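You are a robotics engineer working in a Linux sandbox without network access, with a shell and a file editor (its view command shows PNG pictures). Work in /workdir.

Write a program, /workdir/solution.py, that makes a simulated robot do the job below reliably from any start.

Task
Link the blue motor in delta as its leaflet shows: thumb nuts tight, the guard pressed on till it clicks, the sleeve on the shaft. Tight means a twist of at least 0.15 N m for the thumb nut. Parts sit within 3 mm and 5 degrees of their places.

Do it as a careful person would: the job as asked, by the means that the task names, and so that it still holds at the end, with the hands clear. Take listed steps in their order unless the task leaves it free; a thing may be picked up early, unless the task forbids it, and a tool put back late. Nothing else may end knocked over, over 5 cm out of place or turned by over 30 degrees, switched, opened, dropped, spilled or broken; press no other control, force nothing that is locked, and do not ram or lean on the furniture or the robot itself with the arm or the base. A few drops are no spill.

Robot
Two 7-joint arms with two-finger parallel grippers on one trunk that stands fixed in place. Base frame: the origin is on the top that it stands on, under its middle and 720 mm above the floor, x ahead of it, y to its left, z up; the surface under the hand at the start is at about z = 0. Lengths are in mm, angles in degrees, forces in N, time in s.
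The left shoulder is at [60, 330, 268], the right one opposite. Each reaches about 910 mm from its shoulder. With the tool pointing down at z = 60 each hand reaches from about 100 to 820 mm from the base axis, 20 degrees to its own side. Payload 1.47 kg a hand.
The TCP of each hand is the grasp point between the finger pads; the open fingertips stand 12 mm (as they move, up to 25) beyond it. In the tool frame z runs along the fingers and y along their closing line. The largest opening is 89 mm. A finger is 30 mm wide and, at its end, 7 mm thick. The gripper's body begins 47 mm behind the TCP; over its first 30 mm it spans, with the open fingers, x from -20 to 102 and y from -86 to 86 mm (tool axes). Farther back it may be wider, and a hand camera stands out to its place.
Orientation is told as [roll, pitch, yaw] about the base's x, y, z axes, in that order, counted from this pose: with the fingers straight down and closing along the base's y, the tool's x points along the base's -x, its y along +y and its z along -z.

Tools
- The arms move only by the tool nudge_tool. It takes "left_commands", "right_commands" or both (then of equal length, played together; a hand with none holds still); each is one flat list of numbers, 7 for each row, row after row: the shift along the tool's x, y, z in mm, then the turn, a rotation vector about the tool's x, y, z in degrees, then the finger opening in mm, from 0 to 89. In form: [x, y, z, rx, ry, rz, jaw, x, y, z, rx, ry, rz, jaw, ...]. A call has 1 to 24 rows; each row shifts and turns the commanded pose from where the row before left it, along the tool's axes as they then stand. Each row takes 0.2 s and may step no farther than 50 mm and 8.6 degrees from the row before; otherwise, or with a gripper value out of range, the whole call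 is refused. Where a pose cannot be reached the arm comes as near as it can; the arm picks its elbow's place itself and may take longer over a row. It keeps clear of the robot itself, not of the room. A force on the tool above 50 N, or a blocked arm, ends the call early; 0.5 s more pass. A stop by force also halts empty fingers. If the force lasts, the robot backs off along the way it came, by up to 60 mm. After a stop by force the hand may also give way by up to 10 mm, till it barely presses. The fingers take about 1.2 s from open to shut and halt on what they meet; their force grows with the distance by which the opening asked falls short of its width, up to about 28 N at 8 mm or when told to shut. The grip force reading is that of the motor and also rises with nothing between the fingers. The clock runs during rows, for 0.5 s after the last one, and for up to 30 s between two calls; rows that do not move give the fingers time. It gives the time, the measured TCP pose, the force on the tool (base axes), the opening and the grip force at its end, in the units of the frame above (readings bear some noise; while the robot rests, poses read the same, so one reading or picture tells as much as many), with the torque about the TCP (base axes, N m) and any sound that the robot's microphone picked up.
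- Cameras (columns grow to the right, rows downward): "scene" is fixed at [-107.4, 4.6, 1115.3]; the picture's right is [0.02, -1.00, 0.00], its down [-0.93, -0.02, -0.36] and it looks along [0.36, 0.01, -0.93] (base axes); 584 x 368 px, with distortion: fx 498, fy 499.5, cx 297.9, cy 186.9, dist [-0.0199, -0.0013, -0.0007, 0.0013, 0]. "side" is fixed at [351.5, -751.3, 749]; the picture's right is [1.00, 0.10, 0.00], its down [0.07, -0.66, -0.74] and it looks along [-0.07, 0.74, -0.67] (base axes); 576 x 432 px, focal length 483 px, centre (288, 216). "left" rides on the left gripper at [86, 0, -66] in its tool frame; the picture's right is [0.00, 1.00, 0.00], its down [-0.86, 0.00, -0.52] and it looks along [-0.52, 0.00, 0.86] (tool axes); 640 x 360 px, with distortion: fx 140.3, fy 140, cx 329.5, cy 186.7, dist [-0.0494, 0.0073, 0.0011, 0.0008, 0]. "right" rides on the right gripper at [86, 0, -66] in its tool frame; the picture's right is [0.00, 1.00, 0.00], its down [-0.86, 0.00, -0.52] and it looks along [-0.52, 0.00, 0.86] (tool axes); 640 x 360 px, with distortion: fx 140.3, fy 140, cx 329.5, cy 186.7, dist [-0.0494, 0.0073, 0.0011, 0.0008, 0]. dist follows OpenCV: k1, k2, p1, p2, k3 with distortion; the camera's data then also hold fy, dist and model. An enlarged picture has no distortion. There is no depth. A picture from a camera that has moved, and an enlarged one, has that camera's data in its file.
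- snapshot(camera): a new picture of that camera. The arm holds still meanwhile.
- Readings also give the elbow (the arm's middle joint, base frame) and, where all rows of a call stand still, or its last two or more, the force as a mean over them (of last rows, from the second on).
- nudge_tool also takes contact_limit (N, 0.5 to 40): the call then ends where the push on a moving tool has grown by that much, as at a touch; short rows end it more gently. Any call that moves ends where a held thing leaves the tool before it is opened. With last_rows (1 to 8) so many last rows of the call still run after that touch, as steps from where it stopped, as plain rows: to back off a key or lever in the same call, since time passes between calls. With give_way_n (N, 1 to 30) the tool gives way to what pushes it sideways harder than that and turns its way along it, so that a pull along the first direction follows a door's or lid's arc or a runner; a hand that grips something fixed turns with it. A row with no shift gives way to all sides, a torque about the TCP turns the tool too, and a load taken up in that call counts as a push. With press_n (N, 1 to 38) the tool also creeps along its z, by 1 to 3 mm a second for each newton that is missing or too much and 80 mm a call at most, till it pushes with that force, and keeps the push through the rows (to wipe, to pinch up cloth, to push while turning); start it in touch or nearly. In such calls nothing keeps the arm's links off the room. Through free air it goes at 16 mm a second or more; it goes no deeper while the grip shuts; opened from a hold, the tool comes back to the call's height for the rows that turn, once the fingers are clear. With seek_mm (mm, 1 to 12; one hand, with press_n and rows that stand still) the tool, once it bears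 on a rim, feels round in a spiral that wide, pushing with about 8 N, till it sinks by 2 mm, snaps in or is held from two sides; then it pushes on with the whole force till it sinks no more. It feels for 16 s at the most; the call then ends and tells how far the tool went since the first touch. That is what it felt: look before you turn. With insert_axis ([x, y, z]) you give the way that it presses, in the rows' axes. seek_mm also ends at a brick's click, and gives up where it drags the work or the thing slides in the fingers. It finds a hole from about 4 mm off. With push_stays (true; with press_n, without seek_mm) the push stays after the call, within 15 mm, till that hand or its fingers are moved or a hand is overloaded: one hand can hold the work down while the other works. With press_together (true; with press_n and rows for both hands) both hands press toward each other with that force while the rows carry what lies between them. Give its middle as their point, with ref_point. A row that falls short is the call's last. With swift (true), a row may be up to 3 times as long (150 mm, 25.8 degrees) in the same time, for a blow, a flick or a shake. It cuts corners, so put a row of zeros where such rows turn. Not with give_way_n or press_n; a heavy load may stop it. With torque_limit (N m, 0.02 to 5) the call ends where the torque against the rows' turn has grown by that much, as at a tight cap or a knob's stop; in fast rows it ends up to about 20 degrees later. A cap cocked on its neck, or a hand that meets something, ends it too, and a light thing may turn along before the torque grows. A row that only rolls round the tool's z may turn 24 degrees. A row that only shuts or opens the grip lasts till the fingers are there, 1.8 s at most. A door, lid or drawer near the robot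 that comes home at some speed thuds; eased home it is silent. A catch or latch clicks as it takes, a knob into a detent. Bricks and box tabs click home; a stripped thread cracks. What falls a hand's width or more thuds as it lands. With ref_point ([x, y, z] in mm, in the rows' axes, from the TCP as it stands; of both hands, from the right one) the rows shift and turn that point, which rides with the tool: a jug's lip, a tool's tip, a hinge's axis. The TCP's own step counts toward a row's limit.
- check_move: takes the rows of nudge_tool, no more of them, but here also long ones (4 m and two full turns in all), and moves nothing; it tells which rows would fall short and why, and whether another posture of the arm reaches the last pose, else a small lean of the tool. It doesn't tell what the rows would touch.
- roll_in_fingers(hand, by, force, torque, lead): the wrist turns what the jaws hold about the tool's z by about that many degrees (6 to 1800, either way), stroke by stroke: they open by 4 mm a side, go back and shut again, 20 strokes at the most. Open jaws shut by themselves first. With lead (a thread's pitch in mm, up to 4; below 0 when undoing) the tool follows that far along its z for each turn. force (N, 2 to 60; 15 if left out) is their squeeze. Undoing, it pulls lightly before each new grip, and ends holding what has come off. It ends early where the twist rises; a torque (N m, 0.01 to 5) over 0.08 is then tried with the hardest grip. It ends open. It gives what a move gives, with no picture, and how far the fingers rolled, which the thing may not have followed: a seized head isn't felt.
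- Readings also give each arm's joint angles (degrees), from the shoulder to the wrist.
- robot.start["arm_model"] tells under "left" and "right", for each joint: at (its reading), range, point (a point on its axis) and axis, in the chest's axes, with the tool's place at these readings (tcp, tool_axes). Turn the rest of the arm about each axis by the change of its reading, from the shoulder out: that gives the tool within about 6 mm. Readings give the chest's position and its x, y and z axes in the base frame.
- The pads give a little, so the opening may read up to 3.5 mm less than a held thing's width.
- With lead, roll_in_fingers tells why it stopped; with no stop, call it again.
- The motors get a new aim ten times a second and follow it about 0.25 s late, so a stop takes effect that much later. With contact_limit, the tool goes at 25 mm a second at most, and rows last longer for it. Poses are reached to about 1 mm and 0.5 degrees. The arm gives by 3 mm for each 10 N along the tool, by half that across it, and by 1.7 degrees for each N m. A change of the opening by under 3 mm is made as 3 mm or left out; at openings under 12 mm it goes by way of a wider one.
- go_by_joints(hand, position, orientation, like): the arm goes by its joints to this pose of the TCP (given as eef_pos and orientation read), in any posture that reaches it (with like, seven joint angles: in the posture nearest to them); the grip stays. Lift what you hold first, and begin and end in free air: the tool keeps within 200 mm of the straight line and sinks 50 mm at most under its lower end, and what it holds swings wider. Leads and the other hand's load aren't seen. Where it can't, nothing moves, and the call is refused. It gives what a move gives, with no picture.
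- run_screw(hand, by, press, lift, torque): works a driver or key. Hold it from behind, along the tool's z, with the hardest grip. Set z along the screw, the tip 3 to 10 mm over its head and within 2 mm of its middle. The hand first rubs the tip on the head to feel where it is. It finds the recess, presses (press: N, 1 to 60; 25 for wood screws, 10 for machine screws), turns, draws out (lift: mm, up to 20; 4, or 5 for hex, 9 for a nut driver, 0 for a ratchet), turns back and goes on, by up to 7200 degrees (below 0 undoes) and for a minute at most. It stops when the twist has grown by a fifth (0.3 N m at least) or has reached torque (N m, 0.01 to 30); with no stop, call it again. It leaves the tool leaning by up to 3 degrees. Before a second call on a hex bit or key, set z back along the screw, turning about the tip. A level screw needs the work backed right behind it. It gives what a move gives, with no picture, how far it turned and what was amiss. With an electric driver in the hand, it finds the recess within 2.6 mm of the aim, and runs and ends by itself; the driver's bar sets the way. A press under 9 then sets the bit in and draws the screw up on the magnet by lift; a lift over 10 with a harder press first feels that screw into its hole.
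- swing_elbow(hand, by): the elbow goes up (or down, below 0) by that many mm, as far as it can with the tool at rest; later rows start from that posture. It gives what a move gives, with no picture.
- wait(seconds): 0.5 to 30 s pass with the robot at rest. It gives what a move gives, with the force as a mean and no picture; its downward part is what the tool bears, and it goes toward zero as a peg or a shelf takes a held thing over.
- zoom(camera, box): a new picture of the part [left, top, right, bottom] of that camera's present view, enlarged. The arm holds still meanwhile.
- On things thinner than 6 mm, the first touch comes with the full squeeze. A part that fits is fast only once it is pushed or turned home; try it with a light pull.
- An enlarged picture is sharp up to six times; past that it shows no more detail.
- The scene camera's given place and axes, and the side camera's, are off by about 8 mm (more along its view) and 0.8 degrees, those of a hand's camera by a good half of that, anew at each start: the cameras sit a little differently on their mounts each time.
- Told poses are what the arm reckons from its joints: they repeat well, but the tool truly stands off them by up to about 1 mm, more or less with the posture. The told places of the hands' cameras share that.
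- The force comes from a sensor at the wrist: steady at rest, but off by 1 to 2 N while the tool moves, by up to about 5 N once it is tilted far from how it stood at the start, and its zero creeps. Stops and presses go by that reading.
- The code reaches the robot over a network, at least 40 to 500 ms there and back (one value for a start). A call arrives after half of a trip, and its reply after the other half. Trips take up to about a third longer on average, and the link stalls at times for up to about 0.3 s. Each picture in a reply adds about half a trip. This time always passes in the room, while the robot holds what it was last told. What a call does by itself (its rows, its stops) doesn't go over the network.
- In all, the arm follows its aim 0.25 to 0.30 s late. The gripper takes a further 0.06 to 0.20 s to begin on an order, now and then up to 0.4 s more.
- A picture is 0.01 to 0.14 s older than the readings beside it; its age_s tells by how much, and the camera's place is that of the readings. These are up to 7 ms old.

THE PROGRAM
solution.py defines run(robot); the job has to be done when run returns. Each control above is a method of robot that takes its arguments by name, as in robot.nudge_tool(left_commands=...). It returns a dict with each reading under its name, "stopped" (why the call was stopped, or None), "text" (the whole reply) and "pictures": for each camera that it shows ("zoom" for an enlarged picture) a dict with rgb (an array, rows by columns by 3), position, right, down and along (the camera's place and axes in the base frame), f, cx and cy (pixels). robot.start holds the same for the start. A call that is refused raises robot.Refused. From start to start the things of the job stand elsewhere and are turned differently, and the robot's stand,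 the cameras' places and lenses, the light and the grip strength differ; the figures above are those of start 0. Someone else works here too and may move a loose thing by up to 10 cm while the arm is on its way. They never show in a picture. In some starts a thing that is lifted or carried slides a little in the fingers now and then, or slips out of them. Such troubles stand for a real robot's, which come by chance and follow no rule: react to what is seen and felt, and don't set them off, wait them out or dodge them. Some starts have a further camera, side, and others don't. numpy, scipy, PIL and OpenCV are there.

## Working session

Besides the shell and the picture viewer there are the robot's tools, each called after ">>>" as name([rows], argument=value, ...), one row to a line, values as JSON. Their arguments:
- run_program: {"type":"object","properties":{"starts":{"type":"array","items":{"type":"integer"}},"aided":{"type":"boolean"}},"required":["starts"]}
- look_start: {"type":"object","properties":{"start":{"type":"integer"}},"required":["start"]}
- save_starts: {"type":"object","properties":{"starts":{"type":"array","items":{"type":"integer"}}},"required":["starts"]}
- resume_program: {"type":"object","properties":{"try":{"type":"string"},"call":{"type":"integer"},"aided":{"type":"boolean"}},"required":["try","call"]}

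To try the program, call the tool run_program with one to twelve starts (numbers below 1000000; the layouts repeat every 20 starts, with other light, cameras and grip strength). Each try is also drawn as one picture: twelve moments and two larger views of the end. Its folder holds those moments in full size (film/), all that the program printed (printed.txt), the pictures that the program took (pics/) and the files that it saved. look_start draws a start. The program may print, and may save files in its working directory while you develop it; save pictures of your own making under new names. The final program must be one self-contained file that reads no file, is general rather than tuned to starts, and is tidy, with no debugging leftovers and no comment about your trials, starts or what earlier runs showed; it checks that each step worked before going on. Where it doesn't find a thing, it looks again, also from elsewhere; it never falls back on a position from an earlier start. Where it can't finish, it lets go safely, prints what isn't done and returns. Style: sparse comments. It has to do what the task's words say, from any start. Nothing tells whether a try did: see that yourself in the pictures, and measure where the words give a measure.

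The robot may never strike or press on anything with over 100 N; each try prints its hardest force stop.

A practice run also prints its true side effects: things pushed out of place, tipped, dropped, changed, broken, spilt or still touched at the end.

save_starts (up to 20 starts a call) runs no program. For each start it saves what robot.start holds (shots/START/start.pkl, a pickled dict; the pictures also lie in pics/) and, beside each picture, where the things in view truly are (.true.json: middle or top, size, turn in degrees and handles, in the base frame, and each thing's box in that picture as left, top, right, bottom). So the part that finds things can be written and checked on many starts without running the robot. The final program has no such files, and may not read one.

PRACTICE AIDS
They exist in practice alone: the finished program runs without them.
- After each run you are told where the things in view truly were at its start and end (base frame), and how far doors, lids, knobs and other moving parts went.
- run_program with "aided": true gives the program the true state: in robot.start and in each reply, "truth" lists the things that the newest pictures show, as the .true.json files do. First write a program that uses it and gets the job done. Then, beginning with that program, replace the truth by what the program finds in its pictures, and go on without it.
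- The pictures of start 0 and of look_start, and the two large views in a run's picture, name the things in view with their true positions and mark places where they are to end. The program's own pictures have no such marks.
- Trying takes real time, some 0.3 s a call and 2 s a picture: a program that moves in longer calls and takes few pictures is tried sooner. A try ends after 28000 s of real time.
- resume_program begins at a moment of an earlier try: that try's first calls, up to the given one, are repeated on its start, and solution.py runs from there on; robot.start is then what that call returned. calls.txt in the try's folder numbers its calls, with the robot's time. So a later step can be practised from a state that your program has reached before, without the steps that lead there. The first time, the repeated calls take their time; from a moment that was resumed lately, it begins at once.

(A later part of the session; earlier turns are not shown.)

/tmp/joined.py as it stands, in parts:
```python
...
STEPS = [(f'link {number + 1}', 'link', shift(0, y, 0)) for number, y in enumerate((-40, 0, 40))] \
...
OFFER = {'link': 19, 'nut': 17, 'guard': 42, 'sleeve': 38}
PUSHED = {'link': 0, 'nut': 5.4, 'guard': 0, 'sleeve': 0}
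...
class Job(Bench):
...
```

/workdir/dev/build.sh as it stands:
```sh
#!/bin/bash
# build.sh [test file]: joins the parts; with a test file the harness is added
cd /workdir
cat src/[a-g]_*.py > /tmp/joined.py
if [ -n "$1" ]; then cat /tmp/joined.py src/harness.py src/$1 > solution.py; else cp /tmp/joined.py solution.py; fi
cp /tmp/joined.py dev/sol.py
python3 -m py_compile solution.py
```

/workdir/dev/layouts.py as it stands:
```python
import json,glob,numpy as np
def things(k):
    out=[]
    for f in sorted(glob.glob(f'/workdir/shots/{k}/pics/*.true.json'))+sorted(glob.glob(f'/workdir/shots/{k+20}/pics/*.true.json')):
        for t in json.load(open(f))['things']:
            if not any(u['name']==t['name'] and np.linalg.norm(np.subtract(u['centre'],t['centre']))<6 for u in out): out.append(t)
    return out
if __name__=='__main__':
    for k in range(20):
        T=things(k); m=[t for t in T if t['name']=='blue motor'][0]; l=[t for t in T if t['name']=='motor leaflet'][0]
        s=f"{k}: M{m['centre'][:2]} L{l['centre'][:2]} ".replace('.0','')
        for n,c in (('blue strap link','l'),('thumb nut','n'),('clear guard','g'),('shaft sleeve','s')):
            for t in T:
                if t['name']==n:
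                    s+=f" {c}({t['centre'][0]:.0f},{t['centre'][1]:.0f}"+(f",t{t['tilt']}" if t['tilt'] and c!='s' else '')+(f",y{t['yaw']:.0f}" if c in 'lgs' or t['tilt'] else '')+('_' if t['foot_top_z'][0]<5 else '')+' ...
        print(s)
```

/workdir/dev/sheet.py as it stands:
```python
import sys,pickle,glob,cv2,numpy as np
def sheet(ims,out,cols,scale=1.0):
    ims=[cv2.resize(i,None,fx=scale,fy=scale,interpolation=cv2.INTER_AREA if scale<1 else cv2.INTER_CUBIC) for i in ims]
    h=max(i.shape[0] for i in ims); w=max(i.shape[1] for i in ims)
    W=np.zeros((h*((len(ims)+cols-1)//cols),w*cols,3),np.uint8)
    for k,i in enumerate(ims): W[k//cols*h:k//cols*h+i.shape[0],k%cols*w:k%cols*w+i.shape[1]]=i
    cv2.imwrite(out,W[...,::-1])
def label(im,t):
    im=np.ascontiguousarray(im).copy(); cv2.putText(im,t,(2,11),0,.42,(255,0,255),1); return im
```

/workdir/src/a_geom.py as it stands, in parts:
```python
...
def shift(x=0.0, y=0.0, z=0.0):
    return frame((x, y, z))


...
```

```bash
cd /workdir && cat src/f_bench.py
```

```text
# ---------------------------------------------------------------- moving and looking

class Unfinished(Exception):
    pass


# Looks at the plate that calibrate a hand's camera: bearing, pitch, roll and distance.
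CALIBRATION = ((110, 0, 0, 120), (50, 25, 0, 90), (0, -20, 0, 85), (-50, 0, 20, 85),
               (-110, 0, 0, 70))
# Places to look down from, in the motor's frame; the first six cover the board.
LOOKOUTS = [(0, 320), (0, -320), (-135, 90), (135, 90), (-135, -130), (135, -130)] \
    + list(itertools.product((-220, 40, 300), (-560, -330, 330, 560))) + [(-250, 60)]


class Bench:
    """What is known of the things on the bench, and the arms' moves and looks among them."""

    def __init__(self, robot):
        self.robot = robot
        self.arms = [Arm(robot, 'left'), Arm(robot, 'right')]
        self.parts, self.assembly, self.overviews = [], list(PLATE), []
        self.set_motor((300, 0, PLATE_Z))

    def set_motor(self, position):
        self.motor = frame(position)
        self.leaflet = (WALL, self.motor @ shift(172, 0, TABLE), 4)

    def fixtures(self):
        return [(TRUNK, np.eye(4), 3), (MOTOR, self.motor, 0), self.leaflet]

    def loose(self, but=None):
        return [(part.model, part.pose, 1) for part in self.parts if part is not but]

    def room(self, but=None):
        cradle = 4.2 if but and but.kind == 'sleeve' else 0
        return Room(self.fixtures() + self.loose(but)
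                    + [(self.assembly, self.motor, 0), (GROUND, self.motor, cradle)])

    def go(self, arm, goal, then=()):
        """Takes the tool there by the lowest clear way; false if it did not arrive."""
        for other in self.arms:
            if other is not arm and not other.parked:
                self.park(other)
        return self.travel(arm, goal, then)

    def travel(self, arm, goal, then=(), heights=(0, 130, 225, TRAVEL_Z)):
        room, opening = self.room(), round(max(arm.opening, arm.jaw))
        points = np.r_[hand_points(opening), finger_points(opening)]
        if arm.grasp:
            points = np.r_[points, apply(arm.grasp.held, corners(arm.grasp.kind))]
        if gap(arm.aim, goal) < 12 and norm(rotvec(inv(arm.aim) @ goal)) < 10:
            return arm.reaches([goal, *then]) and arm.move(goal)
        for height in heights:
            way = arm.crossing(goal, height)
            if height < TRAVEL_Z and room.clearance(sweep(points, way), 30).min() < 25:
                continue
            if not arm.reaches([*way, goal, *then]):
                continue
            drops = np.linspace(0, gap(way[-1], goal), 25)
            near = room.clearance(apply(way[-1], points) - drops[:, None, None] * Z).min(1) < 16
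            arm.parked = False
            if not near.any():
                return arm.move(*way, goal)
            return arm.move(*way, shift(z=-drops[max(0, near.argmax() - 1)]) @ way[-1]) \
                and arm.move(goal, contact_limit=8)
        return False

    def park(self, arm):
        rest = pointing_down((150, 600 * arm.side, TRAVEL_Z + 10), 20 * arm.side)
        for _ in range(2):
            if self.travel(arm, rest, heights=[TRAVEL_Z]):
                break
            arm.move(frame((*arm.aim[:2, 3], TRAVEL_Z), arm.aim[:3, :3]))
            self.unwind(arm)
        arm.parked = True

    def unwind(self, arm):
        """Goes by the joints to an easy posture beside the arm's own shoulder."""
        pose = pointing_down((330, 400 * arm.side, TRAVEL_Z + 20), 15 * arm.side)
        try:
            arm.read(self.robot.go_by_joints(
                hand=arm.name, position=pose[:3, 3].tolist(),
                orientation=[0, 0, float(wrap(bearing(pose) + 180))],
                like=[-15 * arm.side, -30, 0, 100, 0, 90, 0]))
        except self.robot.Refused:
            return
        arm.aim, arm.adrift = arm.pose, True

    def nearest_arms(self, point):
        return sorted(self.arms, key=lambda arm: abs(norm((point - arm.shoulder)[:2]) - 380))

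    def get_ready(self):
        """Finds the motor, calibrates both cameras on its plate and surveys the board."""
        place = find_plate([View(picture) for picture in self.robot.start['pictures'].values()])
        for arm in self.arms:
            arm.move(frame((*arm.aim[:2, 3], TRAVEL_Z + 10), arm.aim[:3, :3]))
        for arm, lookout in zip(self.arms, LOOKOUTS):
            for attempt in range(4):
                if place is not None and self.calibrate(arm, place):
                    break
                place = self.seek_motor(attempt)
            else:
                raise Unfinished('the motor was not found')
            place = self.motor[:3, 3]
            self.look_from(lookout, [arm])

    def seek_motor(self, attempt):
        arm = self.arms[attempt % 2]
        self.set_motor((350, 0, PLATE_Z))
        self.go(arm, pointing_down((250, (100 + 60 * attempt) * arm.side, 300), 90 * arm.side))
        views = [View(self.robot.snapshot(camera=arm.name)['pictures'][arm.name])]
        self.park(arm)
        return find_plate(views + [View(self.robot.snapshot(camera='scene')['pictures']['scene'])])

    def calibrate(self, arm, place):
        if not self.overviews:
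            self.set_motor(place)
        views, out = [], heading(place - arm.shoulder)
        for yaw, pitch, roll, distance in CALIBRATION[::arm.side]:
            if self.go(arm, pointing_down(place, out - yaw) @ turn(Y, pitch) @ turn(X, roll)
                       @ shift(-25, 0, -distance)):
                views.append(arm.zoom(place, 1.1 * (distance + 90)))
        plate, sightings = frame(place), []
        for radius in (30, 8):
            found = [(view, *track(PLATE, plate, view, radius)) for view in views]
            sightings = [(view, pose) for view, pose, share in found if share > 0.6]
            if len(sightings) < 2:
                return False
            arm.mount, plate, _ = adjust_mount(sightings, arm.mount)
        if len(sightings) < 3:
            return False
        self.motor = plate
        face = apply(plate, [lattice((-8, 0, 8), range(-50, 51, 5), [0])])
        cream = np.median([view.sample(view.project(face)) for view, _ in sightings], (0, 1, 2))
        tint = arm.white * cream / (1, 0.9, 0.76)
        arm.white = np.float32(tint / tint.mean())
        return True

    def find_leaflet(self):
        scene, found = [(MOTOR, self.motor)], []
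        for y in range(-200, 201, 25):
            pose = fit(LEAFLET, self.motor @ shift(172, y, TABLE), self.overviews,
                       (30, 30, 0, 0, 0, 8), (20, 14, 10, 6, 4, 2, 2), scene=scene)
            found.append((np.mean([support(LEAFLET, pose, view, scene)
                                   for view in self.overviews]), pose))
        share, pose = max(found, key=lambda pair: pair[0])
        if share > 0.35:
            self.leaflet = (STAND, pose, 4)

    def look_from(self, lookout, arms=None):
        point = apply(self.motor, (*lookout, BOARD + 10))
        for arm in arms or self.nearest_arms(point):
            arm.jaw = 89
            tool = point * (1, 1, 0) + (0, -86 * arm.side, TRAVEL_Z + 5)
            if self.go(arm, pointing_down(tool, 90 * arm.side)):
                centre = point - 60 * arm.side * Y
                view = arm.zoom(centre, 440)
                if len(self.overviews) < 2:
                    self.overviews.append(view)
                    self.find_leaflet()
                self.notice(view, centre, 300)
                return

    def search(self, wanted, lookouts):
        """Looks from place to place till the wanted numbers of parts are known."""
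        for lookout in [*lookouts, None]:
            if all(sum(part.kind == kind and part.failures < 4 for part in self.parts) >= count
                   for kind, count in wanted.items()):
                return True
            if lookout is not None:
                self.look_from(lookout)
        return False

    def notice(self, view, centre, radius):
        """Takes a closer look at each unexplained spot of the view and notes what it is."""
        for name, point in spots(view, centre, radius)[:25]:
            under = view.at_height(view.project(point), point[2] - 12)
            known = [(solids, pose) for solids, pose, _ in self.loose()]
            known.append((self.assembly[len(PLATE):], self.motor))
            fixed = [(solids, pose) for solids, pose, _ in self.fixtures()]
            if blocked(point[None], view, fixed)[0] or blocked(under[None], view, known)[0]:
                continue
            close = view.arm.zoom(point, 150)
            found = [(kind, *self.examine(kind, close, point)) for kind in SPOTS[name][-1]]
            kind, pose, worth = max(found, key=lambda entry: entry[2])
            if worth > 0.48 and all(norm(middle(kind, pose) - part.centre) > 14
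                                    for part in self.parts):
                self.parts.append(Part(kind, pose))

    def floors(self, point):
        """The heights on which a part near that point may lie."""
        local = apply(inv(self.motor), point)
        edge = min(local[0] + 125, 135 - local[0], local[1] + 380, 360 - local[1])
        if local[2] > -30:
            heights = [0, 11]
        else:
            heights = [BOARD] * bool(edge > -30) + [TABLE] * bool(edge < 30)
        return self.motor[2, 3] + np.array(heights)

    def examine(self, kind, view, point, guess=None):
        """The pose and merit of such a part near that point, set down on what bears it."""
        scene, floors = [(MOTOR, self.motor), (self.assembly, self.motor)], self.floors(point)
        found = [identify(kind, view, view.project(point), floor, scene) for floor in floors]
        if guess is not None:
            pose, _ = track(MODELS[kind], guess, view, 10, scene=scene)
            found.append((pose, merit(kind, pose, view, scene) - 0.05))
        pose, worth = max(found, key=lambda pair: pair[1])
        gaps = floors - apply(pose, corners(kind))[:, 2].min()
        rise, ray = gaps[np.abs(gaps).argmin()], middle(kind, pose) - view.pose[:3, 3]
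        if abs(rise) < (4.7 if point[2] < 100 else 0):
            pose = frame(ray * rise / ray[2]) @ pose
        return pose, worth

    def recheck(self, arm, part):
        """Measures the part from close by; if it has gone, looks round and returns false."""
        heart = apply(part.pose, part.model[0].points.mean(0))
        view = arm.zoom(part.centre, 210 if part.kind == 'guard' else 90)
        pose, worth = self.examine(part.kind, view, heart, part.pose)
        if worth > 0.5:
            part.put(pose)
            return True
        self.parts.remove(part)
        self.go(arm, shift(z=max(0, 200 - arm.aim[2, 3])) @ arm.aim)
        self.notice(arm.zoom(part.centre, 330), part.centre, 170)
        for other in self.parts:
            other.failures += (part.failures + 1) * (norm(other.centre - part.centre) < 14)
        return False

    def sight_motor(self, arm):
        """Measures the plate anew, which has some play; false if it does not show."""
        scene = [(arm.grasp.part.model, arm.pose @ arm.grasp.held)] if arm.grasp else []
        view = arm.zoom(self.motor[:3, 3], 165)
        for radius in (5, 25):
            pose, share = track(self.assembly, self.motor, view, radius, (9, 9, 2, 0, 0, 4),
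                                scene=scene)
            if share > 0.55:
                self.motor = pose
                return True
        return False

    def look_at_plate(self, arms):
        for arm in arms:
            place = apply(self.motor, (0, 0, 95))
            for yaw in (0, 60, -60):
                tool = pointing_down(place, heading(place - arm.shoulder) + yaw) @ shift(-30)
                if self.go(arm, tool) and self.sight_motor(arm):
                    return arm
        raise Unfinished('the terminal plate does not show')

    def sight_held(self, arm):
        """Measures how the part lies in the fingers; false if they no longer hold it."""
        grasp = arm.grasp
        if arm.opening < 9:
            return False
        view = arm.zoom(middle(grasp.kind, arm.pose @ grasp.held),
                        210 if grasp.kind == 'guard' else 75)
        model, axes = grasp.part.model, arm.pose[:3, :3]
        grip = apply(grasp.held, grasp.hold.patch.mean(0))
        leeway = (6, 0.3, 6, 1, 10, 8 if grasp.kind == 'guard' or not grasp.hold.seats else 1)
        guesses = [grasp.held] + [frame(grip) @ turn(Y, pitch) @ frame(-grip) @ grasp.held
                                  for pitch in (-12, 12, -28, 28)] + [grasp.found]
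        best = 0.5
        for guess in guesses:
            pose, share = track(model, arm.pose @ guess, view, 9, leeway, axes)
            if share > best:
                best, grasp.held = share + 0.03, inv(arm.pose) @ pose
            if best > 0.83:
                break
        return True
```

```bash
cd /workdir && cat src/g_job.py src/harness.py; cat src/t_quick.py t_quick.py 2>/dev/null
```

```text
# ---------------------------------------------------------------- the job

STEPS = [(f'link {number + 1}', 'link', shift(0, y, 0)) for number, y in enumerate((-40, 0, 40))] \
    + [(f'thumb nut {number + 1}', 'nut', shift(x, y, 1.6)) for number, (x, y) in enumerate(STUDS)] \
    + [('guard', 'guard', shift(z=-5.8)), ('shaft sleeve', 'sleeve', SHAFT_TIP @ shift(z=-28.3))]
# How far from its seat a part is lined up, and how far from it it goes by a push alone.
OFFER = {'link': 19, 'nut': 17, 'guard': 42, 'sleeve': 38}
PUSHED = {'link': 0, 'nut': 5.4, 'guard': 0, 'sleeve': 0}
STROKE = 144
TIGHT = 0.25


class Job(Bench):
    def __init__(self, robot):
        super().__init__(robot)
        self.steps = list(STEPS)

    def work(self):
        self.get_ready()
        self.search(collections.Counter(kind for _, kind, _ in STEPS), LOOKOUTS[2:6])
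        while self.steps:
            name, kind, seat = self.steps[0]
            if not any(self.attempt(kind, seat) for _ in range(14)):
                raise Unfinished(f'the {name} could not be fitted')
            self.assembly += [solid.moved(seat) for solid in MODELS[kind]]
            self.steps.pop(0)

    def attempt(self, kind, seat):
        """One go at fetching such a part and fitting it, or at laying it out better."""
        if not self.search({kind: 1}, LOOKOUTS):
            raise Unfinished(f'no further {kind} was found')
        parts = sorted((part for part in self.parts if part.kind == kind and part.failures < 4),
                       key=lambda part: (part.failures, part.tilt > 5))
        parts = [part for part in parts if part.centre[2] > 150] or parts
        if kind == 'guard' and parts[0].centre[2] < 150:
            self.look_at_plate(self.nearest_arms(parts[0].centre))
        arm = self.fetch(parts, seat)
        if arm is None:
            return False
        for tries in range(3):
            tool = self.line_up(arm, seat)
            if tool is None:
                break
            if self.insert(arm, tool, seat, tries):
                return self.finish_part(arm, seat)
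        if arm.opening < 9:
            self.look_for_dropped(arm)
        else:
            self.put_down(arm, seat)
        return False

    def fetch(self, parts, seat):
        """Takes up the handiest of the parts; returns the arm that holds it, or None."""
        seen = None
        for rounds in range(4):
            plans = grasps(self.arms, parts, self.motor @ seat, self.room)
            for _, grasp in itertools.islice(plans, 40):
                arm = grasp.arm
                before, arm.jaw = arm.aim, grasp.hold.opening
                if self.go(arm, grasp.hover, [grasp.tool]):
                    break
            else:
                for part in parts:
                    part.failures += 1
                return None
            if seen is arm and (gap(before, arm.aim) < 15 or rounds == 3):
                return arm if self.pick(grasp) else None
            if not self.recheck(arm, grasp.part):
                return None
            seen, parts = arm, [grasp.part]
        return None

    def pick(self, grasp):
        arm, part = grasp.arm, grasp.part
        near = frame(14 * unit((grasp.hover - grasp.tool)[:3, 3])) @ grasp.tool
        if arm.touch(near, step=10) and (arm.touch(grasp.tool) or gap(arm.pose, grasp.tool) < 2):
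            arm.ease()
            taken = Grasp(arm, part, grasp.hold, arm.pose)
            arm.grip(0)
            if arm.holds(grasp.hold.width):
                self.parts.remove(part)
                arm.grasp = taken
                arm.leave(shift(z=5) @ arm.aim, grasp.hover)
                if self.sight_held(arm):
                    return True
                self.look_for_dropped(arm)
                return False
            arm.grip(grasp.hold.opening)
        arm.leave(grasp.hover)
        part.failures += 1
        return False

    def look_for_dropped(self, arm):
        arm.grasp, arm.jaw = None, 60
        place = arm.pose[:3, 3] * (1, 1, 0) + 20 * Z
        arm.leave(shift(z=max(20, 230 - arm.aim[2, 3])) @ arm.aim)
        self.notice(arm.zoom(place, 400), place, 220)
        if norm((place - self.motor[:3, 3])[:2]) < 200:
            self.look_over_plate(arm)

    def look_over_plate(self, arm):
        arm = self.look_at_plate([arm] + self.arms)
        top = apply(self.motor, (0, 0, 12))
        self.notice(arm.zoom(top, 200), top, 75)

    def put_down(self, arm, seat):
        """Lays the held part on a free spot, turned so that it is easier to fit from there."""
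        grasp, room = arm.grasp, self.room()
        ways = releases(grasp)[:2] or [(0, frame(-grasp.part.pose[:3, 3] * (1, 1, 0)) @ grasp.tool)]
        options = []
        for spot, (cost, low), yaw in itertools.product(self.free_spots(arm), ways,
                                                        range(0, 360, 45)):
            over = middle(grasp.kind, low @ grasp.held) * (1, 1, 0)
            tool = frame(spot) @ turn(Z, yaw) @ frame(-over) @ low
            way = [shift(z=1) @ tool, frame(60 * unit(Z - tool[:3, 2])) @ tool]
            cost += room.strain(arm, tool) + room.passage(way, grasp.hold.opening)
            if cost < np.inf:
                options.append((cost, tool, way[1], Part(grasp.kind, resting(
                    grasp.kind, tool @ grasp.held, spot[2]))))
        options = sorted(options, key=lambda option: option[0])[:12]
        options.sort(key=lambda option: option[0] + next(
            grasps(self.arms, [option[3]], self.motor @ seat, self.room), [20])[0])
        for _, tool, hover, part in options:
            if self.go(arm, hover, [tool]):
                arm.touch(shift(z=10) @ tool, step=10)
                arm.touch(shift(z=-0.5) @ tool, 4, 2)
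                arm.ease()
                arm.grip(grasp.hold.opening)
                arm.grasp = None
                arm.leave(hover)
                self.parts.append(part)
                return
            if arm.opening < 9:
                return self.look_for_dropped(arm)
        raise Unfinished(f'there is no place to put the {grasp.kind} down')

    def free_spots(self, arm):
        """A few roomy places within easy reach, on the board or the bench beside it."""
        points = lattice(range(160, 561, 25), range(-480, 481, 25), [25])
        spare = Room(self.fixtures() + self.loose()).clearance(points, 120)
        reach = norm((points - arm.shoulder)[:, :2], axis=1)
        worth = np.minimum(spare, 100 + spare / 6) - np.maximum(0, np.abs(reach - 420) - 100) / 2 \
            - norm(points - arm.pose[:3, 3], axis=1) / 25
        found = []
        for point in points[np.argsort(-worth)]:
            floors = self.floors(point)
            if len(floors) == 1 and all(norm((point - other)[:2]) > 120 for other in found):
                found.append(np.array([*point[:2], floors[0]]))
                if len(found) == 3:
                    break
        return found

    def line_up(self, arm, seat):
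        """Holds the part before its seat, by sight; returns the tool pose that seats it."""
        kind, tool = arm.grasp.kind, None
        for _ in range(4):
            before, place = tool, self.motor @ seat
            for _, tool in seatings(arm.grasp, place @ shift(z=PUSHED[kind]), self.room()):
                offer = frame((OFFER[kind] - PUSHED[kind]) * place[:3, 2]) @ tool
                if self.go(arm, offer, [tool]):
                    break
                if arm.opening < 9:
                    return None
            else:
                return None
            if before is not None and gap(before, tool) < 2:
                return tool
            if not self.sight_held(arm):
                return None
            if kind == 'sleeve':
                self.sight_shaft(arm)
            elif kind != 'guard':
                self.sight_motor(arm)
        return None

    def sight_shaft(self, arm):
        tip = self.motor @ SHAFT_TIP
        view = arm.zoom(tip[:3, 3], 90)
        pose, share = track(SHAFT, tip, view, 4, (3, 0, 0, 0, 0, 0),
                            scene=[(SLEEVE, arm.pose @ arm.grasp.held)])
        if share > 0.5 and gap(pose, tip) < 5:
            self.motor = frame((pose - tip)[:3, 3]) @ self.motor

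    def insert(self, arm, tool, seat, tries):
        """Pushes the lined-up part home, feeling for the way in if it catches."""
        kind, out, offer = arm.grasp.kind, (self.motor @ seat)[:3, 2], arm.aim

        def short():
            return (arm.pose - tool)[:3, 3] @ out

        arm.touch(frame(-2 * out) @ tool, 5, 2.5)
        if kind == 'guard':
            home = short() < 9 and self.snap_on(arm, -out, tries)
        else:
            if short() > {'link': 3, 'nut': 2.6, 'sleeve': 22}[kind] and arm.opening > 9:
                arm.press(-out, 8, seek_mm=4)
            for force in (12, 22, 34) if kind == 'sleeve' and short() < 24 else ():
                arm.press(-out, force, 3)
                if short() < 1.5:
                    break
            aside = norm((arm.pose - tool)[:3, 3] - short() * out)
            home = -3.5 < short() < 2.6 and aside < 5
        if home and arm.opening > 9:
            return True
        arm.leave(frame(max(0, (offer - arm.pose)[:3, 3] @ out) * out) @ arm.pose, offer)
        return False

    def snap_on(self, arm, way, tries):
        for seek in ({}, {'seek_mm': 3})[bool(tries):]:
            arm.press(way, 38, 3, **seek)
            if any(sound in arm.heard for sound in ('snap', 'click')):
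                return True
        return False

    def finish_part(self, arm, seat):
        """Lets go of the seated part, tightens it if it is a nut, and checks how it sits."""
        grasp, place = arm.grasp, self.motor @ seat
        centred = norm(grasp.held[:2, 3]) < 2 and angle(grasp.held[:3, 2], -Z) < 3
        turned = self.stroke(arm, 0) if grasp.kind == 'nut' and centred else 0
        arm.ease()
        arm.grip(round(grasp.hold.width + 6.5))
        arm.grasp, done = None, True
        if grasp.kind == 'nut':
            done = self.tighten(arm, place, turned)
        arm.leave(shift(z=25) @ arm.aim)
        arm.jaw = 45
        arm.move(shift(z=25) @ arm.aim)
        scene = [(self.assembly, self.motor)] * (grasp.kind != 'guard')
        view = arm.zoom(middle(grasp.kind, place), 210 if grasp.kind == 'guard' else 90)
        pose, share = track(grasp.part.model, place, view, 6, scene=scene)
        astray = gap(pose, place) > 3.5 or angle(pose[:3, 2], place[:3, 2]) > 8
        if share > 0.7 and (astray or not done):
            self.parts.append(Part(grasp.kind, pose))
            return False
        if not done:
            self.look_over_plate(arm)
        return done

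    def stroke(self, arm, turned):
        """Turns the gripped nut as far as the wrist goes or till it bites; returns how far."""
        before, degrees = arm.wound, max(24, arm.wound + STROKE)
        sink = degrees / 360 + (0.8 if turned < 400 else 0)
        arm.roll(degrees, 24 if turned < 1650 else 12, sink, torque_limit=0.15)
        return before - arm.wound

    def tighten(self, arm, place, turned):
        """Screws the nut on that stud down, regripping, till the twist is high enough."""
        def on_axis(height):
            return pointing_down(apply(place, (0, 0, height)), bearing(arm.aim))

        if angle(arm.aim[:3, 2], -Z) > 5 or gap(arm.aim, on_axis(40)) > 6:
            arm.leave(frame(35 * unit(Z - arm.aim[:3, 2])) @ arm.aim)
            if not (self.go(arm, on_axis(70)) and arm.touch(on_axis(40))):
                return False
        for _ in range(16):
            arm.move(on_axis(40))
            arm.roll(arm.wound - STROKE)
            arm.move(on_axis(40))
            idle = arm.twist
            arm.grip(0)
            if not arm.holds(20.5):
                break
            turned += self.stroke(arm, turned)
            peak = abs(arm.twist - idle)
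            for _ in range(8 if arm.stopped or peak > 0.08 else 0):
                if peak > TIGHT or arm.wound < -STROKE - 18:
                    break
                arm.roll(6)
                peak = max(peak, abs(arm.twist - idle))
            arm.grip(27)
            if peak > TIGHT or peak > 0.2 and turned > 2300:
                return True
        arm.grip(27)
        return False

    def stand_clear(self):
        for arm in self.arms:
            if arm.grasp and arm.opening > 9:
                self.put_down(arm, np.eye(4))
        for arm in sorted(self.arms, key=lambda arm: arm.parked):
            if not arm.parked:
                self.park(arm)


def run(robot):
    job = Job(robot)
    for task in (job.work, job.stand_clear):
        try:
            task()
        except (Unfinished, robot.Refused) as reason:
            print(f'Stopped: {reason}')
    if job.steps:
        print('Not done: ' + ', '.join(name for name, _, _ in job.steps))
    else:
        print('Done: the motor is linked in delta, with guard and sleeve on.')


# ======================= development harness =======================
import pickle, time, traceback, zlib
LOGF = open('log.txt', 'w')
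np.set_printoptions(precision=2, suppress=True, linewidth=200)
T0 = time.time()
def say(*a): print(*a, file=LOGF, flush=True)
SHOTS = []
class Spy:
    def __init__(s, r): s._r = r; s.start = r.start; s.Refused = r.Refused; s.n = 0; s.truth = r.start.get('truth'); s.t = r.start.get('time_s'); s.last = r.start
    def __getattr__(s, name):
        f = getattr(s._r, name)
        def call(**k):
            try: out = f(**k)
            except s._r.Refused as e:
                say('REFUSED', name, str(e)[:200]); raise
            s.n += 1; s.truth = out.get('truth', s.truth); s.t = out.get('time_s', s.t)
            if name == 'check_move':
                if any('fall short' in q and out[q] for q in out): say(f'  #{s.n} check', out['text'][:260].replace('\n', ' | '))
            elif name in ('zoom', 'snapshot'): s.pic = out
            else:
                s.last = out
                h = 'left' if 'left_commands' in k or k.get('hand') == 'left' else 'right'
                opts = {a: b for a, b in k.items() if not a.endswith('commands') and a != 'insert_axis'}
                extra = {q: (v[:110] if isinstance(v, str) else v) for q, v in out.items() if v is not None and not q.startswith(('left', 'right', 'chest', 'time_s', 'truth', 'pictures', 'text', 'stopped in'))}
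                say(f'  #{s.n} t={s.t} {h[0]} n={len(k.get(h+"_commands", []))//7}', out[h+'_eef_pos'], out[h+'_orientation'], 'F', out[h+'_force'], 'Tz', out[h+'_ft_torque'][2], 'o', out[h+'_opening'], 'q7', out[h+'_joint angles'][6], opts or '', extra or '')
            return out
        return call
_zoom = Arm.zoom
TAG = []
JOB = []
def _spy_zoom(self, point, span):
    v = _zoom(self, point, span); p = dict(self.robot.pic['pictures']['zoom'])
    p['jpg'] = cv2.imencode('.jpg', np.asarray(p.pop('rgb'))[..., ::-1], [cv2.IMWRITE_JPEG_QUALITY, 97, cv2.IMWRITE_JPEG_SAMPLING_FACTOR, cv2.IMWRITE_JPEG_SAMPLING_FACTOR_444])[1]
    SHOTS.append(dict(n=self.robot.n, arm=self.name, pic=p, tool=v.tool, mount=self.mount, white=self.white, jaw=self.opening, point=np.array(point), span=span, truth=self.robot.truth, tag=TAG[-1] if TAG else '', motor=JOB[0].motor, done=len(STEPS) - len(JOB[0].steps), held=(self.grasp.kind, self.grasp.held) if self.grasp else None, fits=[]))
    v.shot = SHOTS[-1]
    return v
Arm.zoom = _spy_zoom
def dump(): pickle.dump(SHOTS, open('shots.pkl', 'wb'))
def P(p): return f'{p[:3,3].round(1)} z{p[:3,2].round(2)} x{heading(p[:3,0]):.1f}'
def spy(cls, name, before=None, after=None):
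    f = getattr(cls, name)
    def g(self, *a, **k):
        TAG.append(name)
        if before: say(name, before(self, *a, **k))
        try: r = f(self, *a, **k)
        finally: TAG.pop()
        if after: say(name, '->', after(self, r, *a, **k))
        return r
    setattr(cls, name, g)
LAST = [0]
_track = track
def track(model, pose, view, *a, **k):
    r = _track(model, pose, view, *a, **k); LAST[0] = round(float(r[1]), 2)
    if hasattr(view, 'shot'): view.shot['fits'].append((next((n for n, m in [*MODELS.items(), ('shaft', SHAFT)] if m is model), 'assembly'), *r))
    return r
def _examined(s, r, kind, view, point, guess=None):
    view.shot['fits'].append((kind, *r))
    return f'#{view.shot["n"]} {kind} {middle(kind, r[0]).round(1)} tilt {angle(r[0][:3,2], Z):.0f} x{heading(r[0][:3,0]):.0f} merit {r[1]:.2f}'
spy(Bench, 'calibrate', None, lambda s, r, arm, place: f'{r} {arm.name} {P(s.motor)} mount {(arm.mount-MOUNT)[:3,3]} white {arm.white}')
spy(Bench, 'find_leaflet', None, lambda s, r: f'{P(s.leaflet[1])} {s.leaflet[0] is STAND}')
spy(Bench, 'look_from', lambda s, l, arms=None: l, lambda s, r, *a: ' '.join(f'{p.kind}{p.centre.round().astype(int).tolist()}' for p in s.parts))
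spy(Bench, 'examine', None, _examined)
spy(Bench, 'notice')
spy(Bench, 'unwind', lambda s, a: 'WARN')
spy(Bench, 'recheck', None, lambda s, r, *a: r or 'WARN gone')
spy(Bench, 'sight_motor', None, lambda s, r, arm: f'#{s.robot.n} {r or "WARN"} {P(s.motor)} {LAST[0]}')
spy(Bench, 'sight_held', lambda s, arm: P(arm.grasp.held), lambda s, r, arm: f'#{s.robot.n} {r or "WARN lost"} {P(arm.grasp.held)} {LAST[0]}')
spy(Job, 'sight_shaft', None, lambda s, r, arm: f'#{s.robot.n} {P(s.motor)} {LAST[0]}')
spy(Job, 'attempt', lambda s, kind, seat: f'======== {s.steps[0][0]} t={s.robot.t} real={time.time()-T0:.0f} cpu={time.process_time():.0f}', lambda s, r, *a: r)
spy(Job, 'pick', lambda s, g: f'{g.arm.name} {g.kind} hold {HOLDS[g.kind].index(g.hold)} {P(g.tool)}', lambda s, r, g: r or 'WARN')
spy(Job, 'put_down', lambda s, *a: '', lambda s, r, *a: P(s.parts[-1].pose))
spy(Job, 'look_for_dropped', lambda s, *a: 'WARN')
spy(Job, 'line_up', None, lambda s, r, *a: r is not None and P(r))
spy(Job, 'insert', None, lambda s, r, arm, tool, seat, tries: f'{r or "WARN"} off {(arm.pose-tool)[:3,3]} load {arm.force-arm.rest}')
spy(Job, 'finish_part', None, lambda s, r, arm, seat: f'{r or "WARN"} ' + ' '.join(f'{P(inv(s.motor @ seat) @ f[1])} {f[2]:.2f}' for f in SHOTS[-1]['fits'][-1:]))
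spy(Job, 'tighten', None, lambda s, r, *a: r or 'WARN')
_init = Job.__init__
def _spy_init(self, robot): JOB[:] = [self]; _init(self, robot)
Job.__init__ = _spy_init
_run = run
def run(robot):
    try: _run(Spy(robot))
    except Exception: say(traceback.format_exc()); raise
    finally:
        say(f'END real={time.time()-T0:.0f} cpu={time.process_time():.0f}'); dump()
def _no_tighten(self, arm, place, turned): return True
def _no_stroke(self, arm, turned): return 0
Job.tighten = _no_tighten; Job.stroke = _no_stroke
del STEPS[9]
```

```bash
cd /workdir && cat > src/t_quick.py <<'EOF'
def _no_tighten(self, arm, place, turned): return True
def _no_stroke(self, arm, turned): return 0
Job.tighten = _no_tighten; Job.stroke = _no_stroke
del STEPS[9]
for _k in range(3, 9): STEPS[_k] = (*STEPS[_k][:2], shift(z=5.4) @ STEPS[_k][2])
PUSHED['nut'] = 0; OFFER['nut'] -= 5.4
EOF
cat dev/viz.py; python3 dev/layouts.py | head -80; dev/build.sh t_full.py
```

```text
import sys,pickle,glob; sys.path.insert(0,'/workdir/dev')
from sheet import *
import sol; from sol import *
np.set_printoptions(precision=2,suppress=True,linewidth=200)
class FakeArm:
    def __init__(s,name): s.name=name; s.mount=MOUNT; s.white=np.ones(3,np.float32); s.opening=89
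def load(d):
    S=pickle.load(open(d+'/shots.pkl','rb')); arms={n:FakeArm(n) for n in('left','right')}
    for s in S:
        a=arms[s['arm']]; a.opening=s['jaw']; s['view']=View(s['pic'],a,s['tool'])
    return S,arms
def draw(s,model,pose,half=None,z=2,scene=(),text='',gamma=.75):
    v=s['view']; im=(255*(s['pic']['rgb']/255.)**gamma).astype(np.uint8)
    im=cv2.resize(im,None,fx=z,fy=z,interpolation=cv2.INTER_CUBIC)
    if pose is not None:
        P,uv,n,m,t=match(model,pose,v,blockers_of(v,scene),3.)
        for q,mm,tt in zip(v.project(apply(pose,P)),m,t):
            cv2.circle(im,tuple(int(round(x*16)) for x in (q+.5)*z-.5),12,(0,255,0) if tt>.5 and abs(mm)<1.3 else (255,0,0),-1,cv2.LINE_AA,4)
    if half:
        c=v.project(apply(pose,np.concatenate([x.points for x in model]).mean(0))) if pose is not None else v.project(s['point'])
        im=cv2.getRectSubPix(im,(2*half*z,2*half*z),tuple(float(int(x*z))+.5 for x in c))
    return label(im,text)
def calib(S,arms,verbose=False):
    plates={}
    for n,a in arms.items():
        T=frame(S[0]['point']); sights=[]
        for s in S:
            if s['tag']!='cal' or s['arm']!=n: continue
            P,su=track(sol.PLATE,T,s['view'],30)
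            if su>.6: sights.append((s['view'],P)); T=frame(P[:3,3])
            else: print('miss',su)
        a.mount,plates[n],e=adjust_mount(sights,a.mount)
        if verbose: print(n,(a.mount-MOUNT)[:3,3],rotvec(inv(MOUNT)@a.mount),plates[n][:3,3],rotvec(plates[n])[2].round(2),round(e,3),[round(float(support(sol.PLATE,plates[n],v)),2) for v,_ in sights],end=' ')
        cols=np.concatenate([v.sample(v.project(apply(plates[n],[[(x,y,0) for x in(-8,0,8) for y in range(-50,51,5)]])))[0] for v,_ in sights])
        a.cream=np.median(cols,0)
        if verbose: print(a.cream)
    return plates
KIND={'thumb nut':'nut','blue strap link':'link','clear guard':'guard','shaft sleeve':'sleeve'}
def datasets():
    for d,(pl,m) in pickle.load(open('/workdir/dev/cal.pkl','rb')).items():
        S,arms=load(d)
        for n,a in arms.items():
            a.mount=m[n][0]; w=m[n][1]/(1,.9,.76); a.white=(w/w.mean()).astype(np.float32)
        yield d,S,arms,pl
def old(run,arms):
    S=[]
    for k,e in enumerate(pickle.load(open(f'/workdir/runs/{run}_start0/log.pkl','rb'))):
        cam,p,st=e[:3]
        if cam not in arms: continue
        tool=frame(st[cam+'_eef_pos'],Rotation.from_euler('xyz',st[cam+'_orientation'],degrees=True).as_matrix()@np.diag([-1,1,-1]))
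        arms[cam].opening=st[cam+'_opening']
        S.append(dict(n=k,arm=cam,pic=p,tool=tool,jaw=st[cam+'_opening'],view=View(p,arms[cam],tool),tag=e[3] if len(e)>3 else 'cal',point=np.array([353,60,155.4]),truth=e[4] if len(e)>4 else None))
    return S
def start0():
    arms={n:FakeArm(n) for n in('left','right')}
    pl=calib(old('006',arms),arms)
    for a in arms.values(): w=a.cream/(1,.9,.76); a.white=(w/w.mean()).astype(np.float32)
    return arms,pl
0: M[353, 52] L[616, 54]  l(236,-18,y-163) l(370,404,y176) l(296,335,y-90) n(232,81) n(401,-308) n(503,-328_) n(483,-156) n(360,-128) n(333,-317) g(410,285,y-90) s(296,-212,y89)
1: M[353, 2] L[620, -61]  l(242,0,y-124) l(379,351,y82) l(296,285,y-90) n(457,-295) n(371,-369) n(326,-157) n(476,15) n(346,-271) n(428,-369) g(452,244,y-105) s(296,-262,y87)
2: M[353, -48] L[621, -7]  l(235,-44,y118) l(373,278,y-96) l(296,235,y-90) n(250,-113) n(581,-289,t90,y53_) n(419,-318) n(465,-65) n(374,-288) n(480,-397) g(410,185,y-90) s(296,-312,y86)
3: M[353, 2] L[626, -82]  l(237,131,y-6) l(246,40,y17) l(296,285,y-90) n(249,-103) n(379,-212) n(445,-282) n(453,113) n(324,-337) n(354,-427,t90,y68_) g(410,235,y-90) s(296,-263,y87)
4: M[253, 2] L[528, 0]  l(144,-39,y124) l(123,89,t28,y-22_) l(196,285,y-90) n(277,-181) n(149,28) n(199,-160) n(404,-182_) n(372,-369) n(117,-156_) g(311,258,y113) s(196,-263,y88)
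5: M[253, -48] L[517, -120]  l(288,132,y-21) l(219,282,y36) l(196,235,y-90) n(379,-412) n(237,-270) n(138,-155) n(368,-126) n(306,-328) n(251,-433_) g(363,236,y-176) s(196,-313,y88)
6: M[253, -48] L[529, -9]  l(133,69,y160) l(203,326,t16,y-155_) l(196,235,y-90) n(132,-219) n(131,-184) n(246,-276) n(403,-178_) n(259,-373) n(208,-204) g(324,225,y39) s(196,-313,y89)
7: M[303, 102] L[567, 115]  l(172,142,t16,y60_) l(170,223,t90,y180_) l(203,467,y119) n(429,-159) n(297,-88) n(297,-45) n(396,-90) n(338,-94) n(330,-227) g(376,351,y35) s(246,-163,y86)
8: M[253, 2] L[516, 22]  l(254,360,y-169) l(217,229,y7) l(196,285,y-90) n(371,-353) n(288,-399,t90,y-9_) n(241,-395,t90,y-2_) n(293,-165) n(325,-331) n(279,-249) g(310,235,y-90) s(196,-263,y88)
9: M[253, -48] L[528, -50]  l(218,287,y-1) l(129,23,y-13) l(196,235,y-90) n(144,-146) n(237,-400) n(147,-201) n(419,54,t90,y-95_) n(218,-200) n(270,-232) g(323,214,y5) s(196,-313,y88)
10: M[253, 2] L[527, -26]  l(217,231,y-73) l(142,111,y166) l(196,285,y-90) n(227,-158) n(226,-381_) n(180,-149) n(350,43) n(302,-314) n(408,-390,t90,y45_) g(317,282,y-93) s(196,-263,y88)
11: M[303, -48] L[579, -59]  l(169,73,t20,y27_) l(256,120,y26) l(246,235,y-90) n(207,-77) n(275,-358) n(435,-313) n(383,-234) n(240,-220) n(181,-184) g(387,210,y-132) s(246,-313,y88)
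12: M[353, 2] L[628, 0]  l(236,-26,y14) l(256,164,y-83) l(295,354,y-138) n(351,-188) n(451,-361) n(499,-288_) n(465,-89) n(230,-122) n(411,-329) g(476,302,y-31) s(296,-263,y88)
13: M[253, 102] L[513, 138]  l(140,215,y4) l(196,335,y-90) l(184,407,y-166) n(138,52) n(226,-93) n(342,-254) n(360,36) n(100,-69,t90,y96_) n(386,-231) g(322,346,y73) s(196,-163,y88)
14: M[353, -198] L[624, -225]  l(361,-43,y112) l(316,173,t18,y1_) l(303,109,y-112) n(333,-424) n(458,-490) n(255,-273) n(511,-152,t90,y-73_) n(256,-350) n(329,-568) g(437,122,y138) s(296,-462,y87)
15: M[353, 2] L[628, -37]  l(233,18,y100) l(206,128,t90,y17_) l(261,369,y-75) n(518,-206,t90,y79_) n(361,-223) n(435,-381_) n(496,61_) n(182,-56,t180,y-108_) n(366,-267) g(414,291,y72) s(296,-262,y86)
16: M[253, 2] L[516, -1]  l(144,81,y17) l(200,193,y-149) l(199,272,y101) n(115,-89_) n(306,-271) n(419,-358,t90,y81_) n(356,65) n(354,-233) n(182,-169) g(364,317,y43) s(196,-263,y87)
17: M[253, -98] L[519, -192]  l(113,-12,t16,y27_) l(252,261,y39) l(196,185,y-90) n(129,-235) n(297,-373) n(246,-319) n(340,-286) n(132,-165) n(178,-262) g(322,150,y101) s(196,-363,y87)
18: M[353, 2] L[617, 3]  l(220,76,t15,y-68_) l(296,235,y-90) l(296,285,y-90) n(237,-115) n(474,-261) n(322,-195) n(461,-71) n(416,-418,t180,y-35_) n(353,-300) g(413,266,y47) s(296,-263,y85)
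19: M[303, -48] L[572, -166]  l(183,-176,y-45) l(246,185,y-90) l(246,235,y-90) n(355,-281) n(444,-431_) n(206,-83) n(436,-66) n(291,-220) n(420,-364) g(358,276,y-65) s(246,-313,y88)
```

>>> run_program(starts=[0,1,5,19], aided=true)

```text
start 0: the program ran to its end; ended at 1222 s after 925 calls; force stops 0; side effects: mt motor tipped; mt motor was pushed out of place; picture: runs/015_start0/film.png
truly, at the start (base frame, mm): blue strap link middle [236.0, -18.0, 15.0], turned -163.0 degrees; blue strap link middle [370.0, 404.0, 15.0], turned 176.0 degrees; blue strap link middle [296.0, 335.0, 15.0], turned -90.0 degrees; shaft sleeve middle [296.0, -212.0, 21.0], turned 89.0 degrees; thumb nut middle [232.0, 81.0, 21.0], turned -162.0 degrees; thumb nut middle [401.0, -308.0, 21.0], turned -60.0 degrees; thumb nut middle [503.0, -328.0, 12.0], turned -35.0 degrees; thumb nut middle [483.0, -156.0, 21.0], turned 115.0 degrees; thumb nut middle [360.0, -128.0, 21.0], turned -82.0 degrees; thumb nut middle [333.0, -317.0, 21.0], turned -107.0 degrees; clear guard middle [410.0, 285.0, 39.0], turned -90.0 degrees; blue motor middle [353.0, 52.0, 89.0], turned -90.0 degrees; motor kit board middle [358.0, 50.0, 7.0], turned -90.0 degrees; motor leaflet middle [616.0, 54.0, 133.0], turned -92.0 degrees
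truly, at the end (base frame, mm): blue strap link middle [402.0, 340.0, 60.0], turned 9.0 degrees; blue strap link middle [480.0, 352.0, 59.0], turned -171.0 degrees; blue strap link middle [440.0, 346.0, 59.0], turned 9.0 degrees; shaft sleeve middle [184.0, -156.0, 11.0], turned 0.0 degrees; thumb nut middle [480.0, 357.0, 38.0], turned 8.0 degrees; thumb nut middle [439.0, 357.0, 78.0], turned 4.0 degrees; thumb nut middle [479.0, 363.0, 78.0], turned -20.0 degrees; thumb nut middle [401.0, 345.0, 38.0], turned 169.0 degrees; thumb nut middle [400.0, 351.0, 78.0], turned 0.0 degrees; thumb nut middle [440.0, 351.0, 38.0], turned 14.0 degrees; clear guard middle [438.0, 364.0, 56.0], turned 9.0 degrees
Stopped: the shaft sleeve could not be fitted
Not done: shaft sleeve

start 1: the program ran to its end; ended at 1499 s after 1100 calls; force stops 1, the hardest at 78 N; side effects: none; picture: runs/015_start1/film.png
truly, at the start (base frame, mm): blue strap link middle [242.0, 0.0, 15.0], turned -124.0 degrees; blue strap link middle [379.0, 351.0, 15.0], turned 82.0 degrees; blue strap link middle [296.0, 285.0, 15.0], turned -90.0 degrees; shaft sleeve middle [296.0, -262.0, 21.0], turned 87.0 degrees; thumb nut middle [457.0, -295.0, 21.0], turned 113.0 degrees; thumb nut middle [371.0, -369.0, 21.0], turned 164.0 degrees; thumb nut middle [326.0, -157.0, 21.0], turned 127.0 degrees; thumb nut middle [476.0, 15.0, 21.0], turned 79.0 degrees; thumb nut middle [346.0, -271.0, 21.0], turned 175.0 degrees; thumb nut middle [428.0, -369.0, 21.0], turned 30.0 degrees; clear guard middle [452.0, 244.0, 39.0], turned -105.0 degrees; blue motor middle [353.0, 2.0, 89.0], turned -90.0 degrees; motor kit board middle [358.0, 0.0, 7.0], turned -90.0 degrees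; motor leaflet middle [620.0, -61.0, 133.0], turned -90.0 degrees
truly, at the end (base frame, mm): blue strap link middle [353.0, 67.0, 160.0], turned 89.0 degrees; blue strap link middle [352.0, -13.0, 160.0], turned 89.0 degrees; blue strap link middle [352.0, 27.0, 160.0], turned -91.0 degrees; shaft sleeve middle [512.0, -227.0, 11.0], turned -179.0 degrees; thumb nut middle [372.0, -14.0, 168.0], turned 109.0 degrees; thumb nut middle [373.0, 66.0, 168.0], turned -162.0 degrees; thumb nut middle [372.0, 26.0, 168.0], turned 112.0 degrees; thumb nut middle [333.0, 67.0, 168.0], turned 63.0 degrees; thumb nut middle [332.0, 27.0, 168.0], turned 172.0 degrees; thumb nut middle [332.0, -13.0, 168.0], turned 21.0 degrees; clear guard middle [352.0, 26.0, 179.0], turned -91.0 degrees
Stopped: no further sleeve was found
Not done: shaft sleeve

start 5: the program ran to its end; ended at 1332 s after 1141 calls; force stops 0; side effects: none; picture: runs/015_start5/film.png
truly, at the start (base frame, mm): blue strap link middle [288.0, 132.0, 15.0], turned -21.0 degrees; blue strap link middle [219.0, 282.0, 15.0], turned 36.0 degrees; blue strap link middle [196.0, 235.0, 15.0], turned -90.0 degrees; shaft sleeve middle [196.0, -313.0, 21.0], turned 88.0 degrees; thumb nut middle [379.0, -412.0, 21.0], turned -127.0 degrees; thumb nut middle [237.0, -270.0, 21.0], turned 167.0 degrees; thumb nut middle [138.0, -155.0, 21.0], turned 87.0 degrees; thumb nut middle [368.0, -126.0, 21.0], turned 162.0 degrees; thumb nut middle [306.0, -328.0, 21.0], turned -22.0 degrees; thumb nut middle [251.0, -433.0, 12.0], turned -178.0 degrees; clear guard middle [363.0, 236.0, 39.0], turned -176.0 degrees; blue motor middle [253.0, -48.0, 89.0], turned -90.0 degrees; motor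 leaflet middle [517.0, -120.0, 133.0], turned -86.0 degrees; spares board middle [322.0, -300.0, 705.0], turned -90.0 degrees; links middle [330.0, -222.0, 717.0], turned 0.0 degrees; motor kit board middle [258.0, -50.0, 7.0], turned -90.0 degrees
truly, at the end (base frame, mm): blue strap link middle [253.0, 0.0, 160.0], turned -90.0 degrees; blue strap link middle [254.0, -79.0, 160.0], turned -90.0 degrees; blue strap link middle [253.0, -39.0, 160.0], turned -90.0 degrees; shaft sleeve middle [196.0, -312.0, 21.0], turned 83.0 degrees; thumb nut middle [233.0, -80.0, 168.0], turned -113.0 degrees; thumb nut middle [233.0, -40.0, 168.0], turned -173.0 degrees; thumb nut middle [273.0, -40.0, 168.0], turned 80.0 degrees; thumb nut middle [273.0, -80.0, 168.0], turned 163.0 degrees; thumb nut middle [234.0, 0.0, 168.0], turned -4.0 degrees; thumb nut middle [274.0, 0.0, 168.0], turned -82.0 degrees; clear guard middle [253.0, -40.0, 179.0], turned 90.0 degrees
Stopped: no further sleeve was found
Not done: shaft sleeve

start 19: the program ran to its end; ended at 181 s after 182 calls; force stops 0; side effects: mt link0 is still touched; picture: runs/015_start19/film.png
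truly, at the start (base frame, mm): blue strap link middle [183.0, -176.0, 15.0], turned -45.0 degrees; blue strap link middle [246.0, 185.0, 15.0], turned -90.0 degrees; blue strap link middle [246.0, 235.0, 15.0], turned -90.0 degrees; shaft sleeve middle [246.0, -313.0, 21.0], turned 88.0 degrees; thumb nut middle [355.0, -281.0, 21.0], turned 148.0 degrees; thumb nut middle [444.0, -431.0, 12.0], turned 18.0 degrees; thumb nut middle [206.0, -83.0, 21.0], turned -43.0 degrees; thumb nut middle [436.0, -66.0, 21.0], turned 65.0 degrees; thumb nut middle [291.0, -220.0, 21.0], turned 0.0 degrees; thumb nut middle [420.0, -364.0, 21.0], turned 177.0 degrees; clear guard middle [358.0, 276.0, 39.0], turned -65.0 degrees; blue motor middle [303.0, -48.0, 89.0], turned -90.0 degrees; motor kit board middle [308.0, -50.0, 7.0], turned -90.0 degrees; motor leaflet middle [572.0, -166.0, 133.0], turned -90.0 degrees
truly, at the end (base frame, mm): blue strap link middle [184.0, -176.0, 74.0], turned -47.0 degrees; blue strap link middle [303.0, -40.0, 161.0], turned -90.0 degrees; blue strap link middle [303.0, -80.0, 161.0], turned -90.0 degrees; shaft sleeve middle [246.0, -312.0, 21.0], turned 79.0 degrees; thumb nut middle [355.0, -281.0, 21.0], turned 148.0 degrees; thumb nut middle [444.0, -431.0, 12.0], turned 18.0 degrees; thumb nut middle [206.0, -83.0, 21.0], turned -43.0 degrees; thumb nut middle [436.0, -66.0, 21.0], turned 65.0 degrees; thumb nut middle [291.0, -220.0, 21.0], turned 0.0 degrees; thumb nut middle [420.0, -364.0, 21.0], turned 177.0 degrees; clear guard middle [358.0, 276.0, 39.0], turned -65.0 degrees; blue motor middle [303.0, -48.0, 89.0], turned -90.0 degrees; motor kit board middle [308.0, -50.0, 7.0], turned -90.0 degrees; motor leaflet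 middle [572.0, -166.0, 133.0], turned -90.0 degrees
Stopped: there is no place to put the link down
Stopped: there is no place to put the link down
Not done: link 3, thumb nut 1, thumb nut 2, thumb nut 3, thumb nut 4, thumb nut 5, thumb nut 6, guard, shaft sleeve
```

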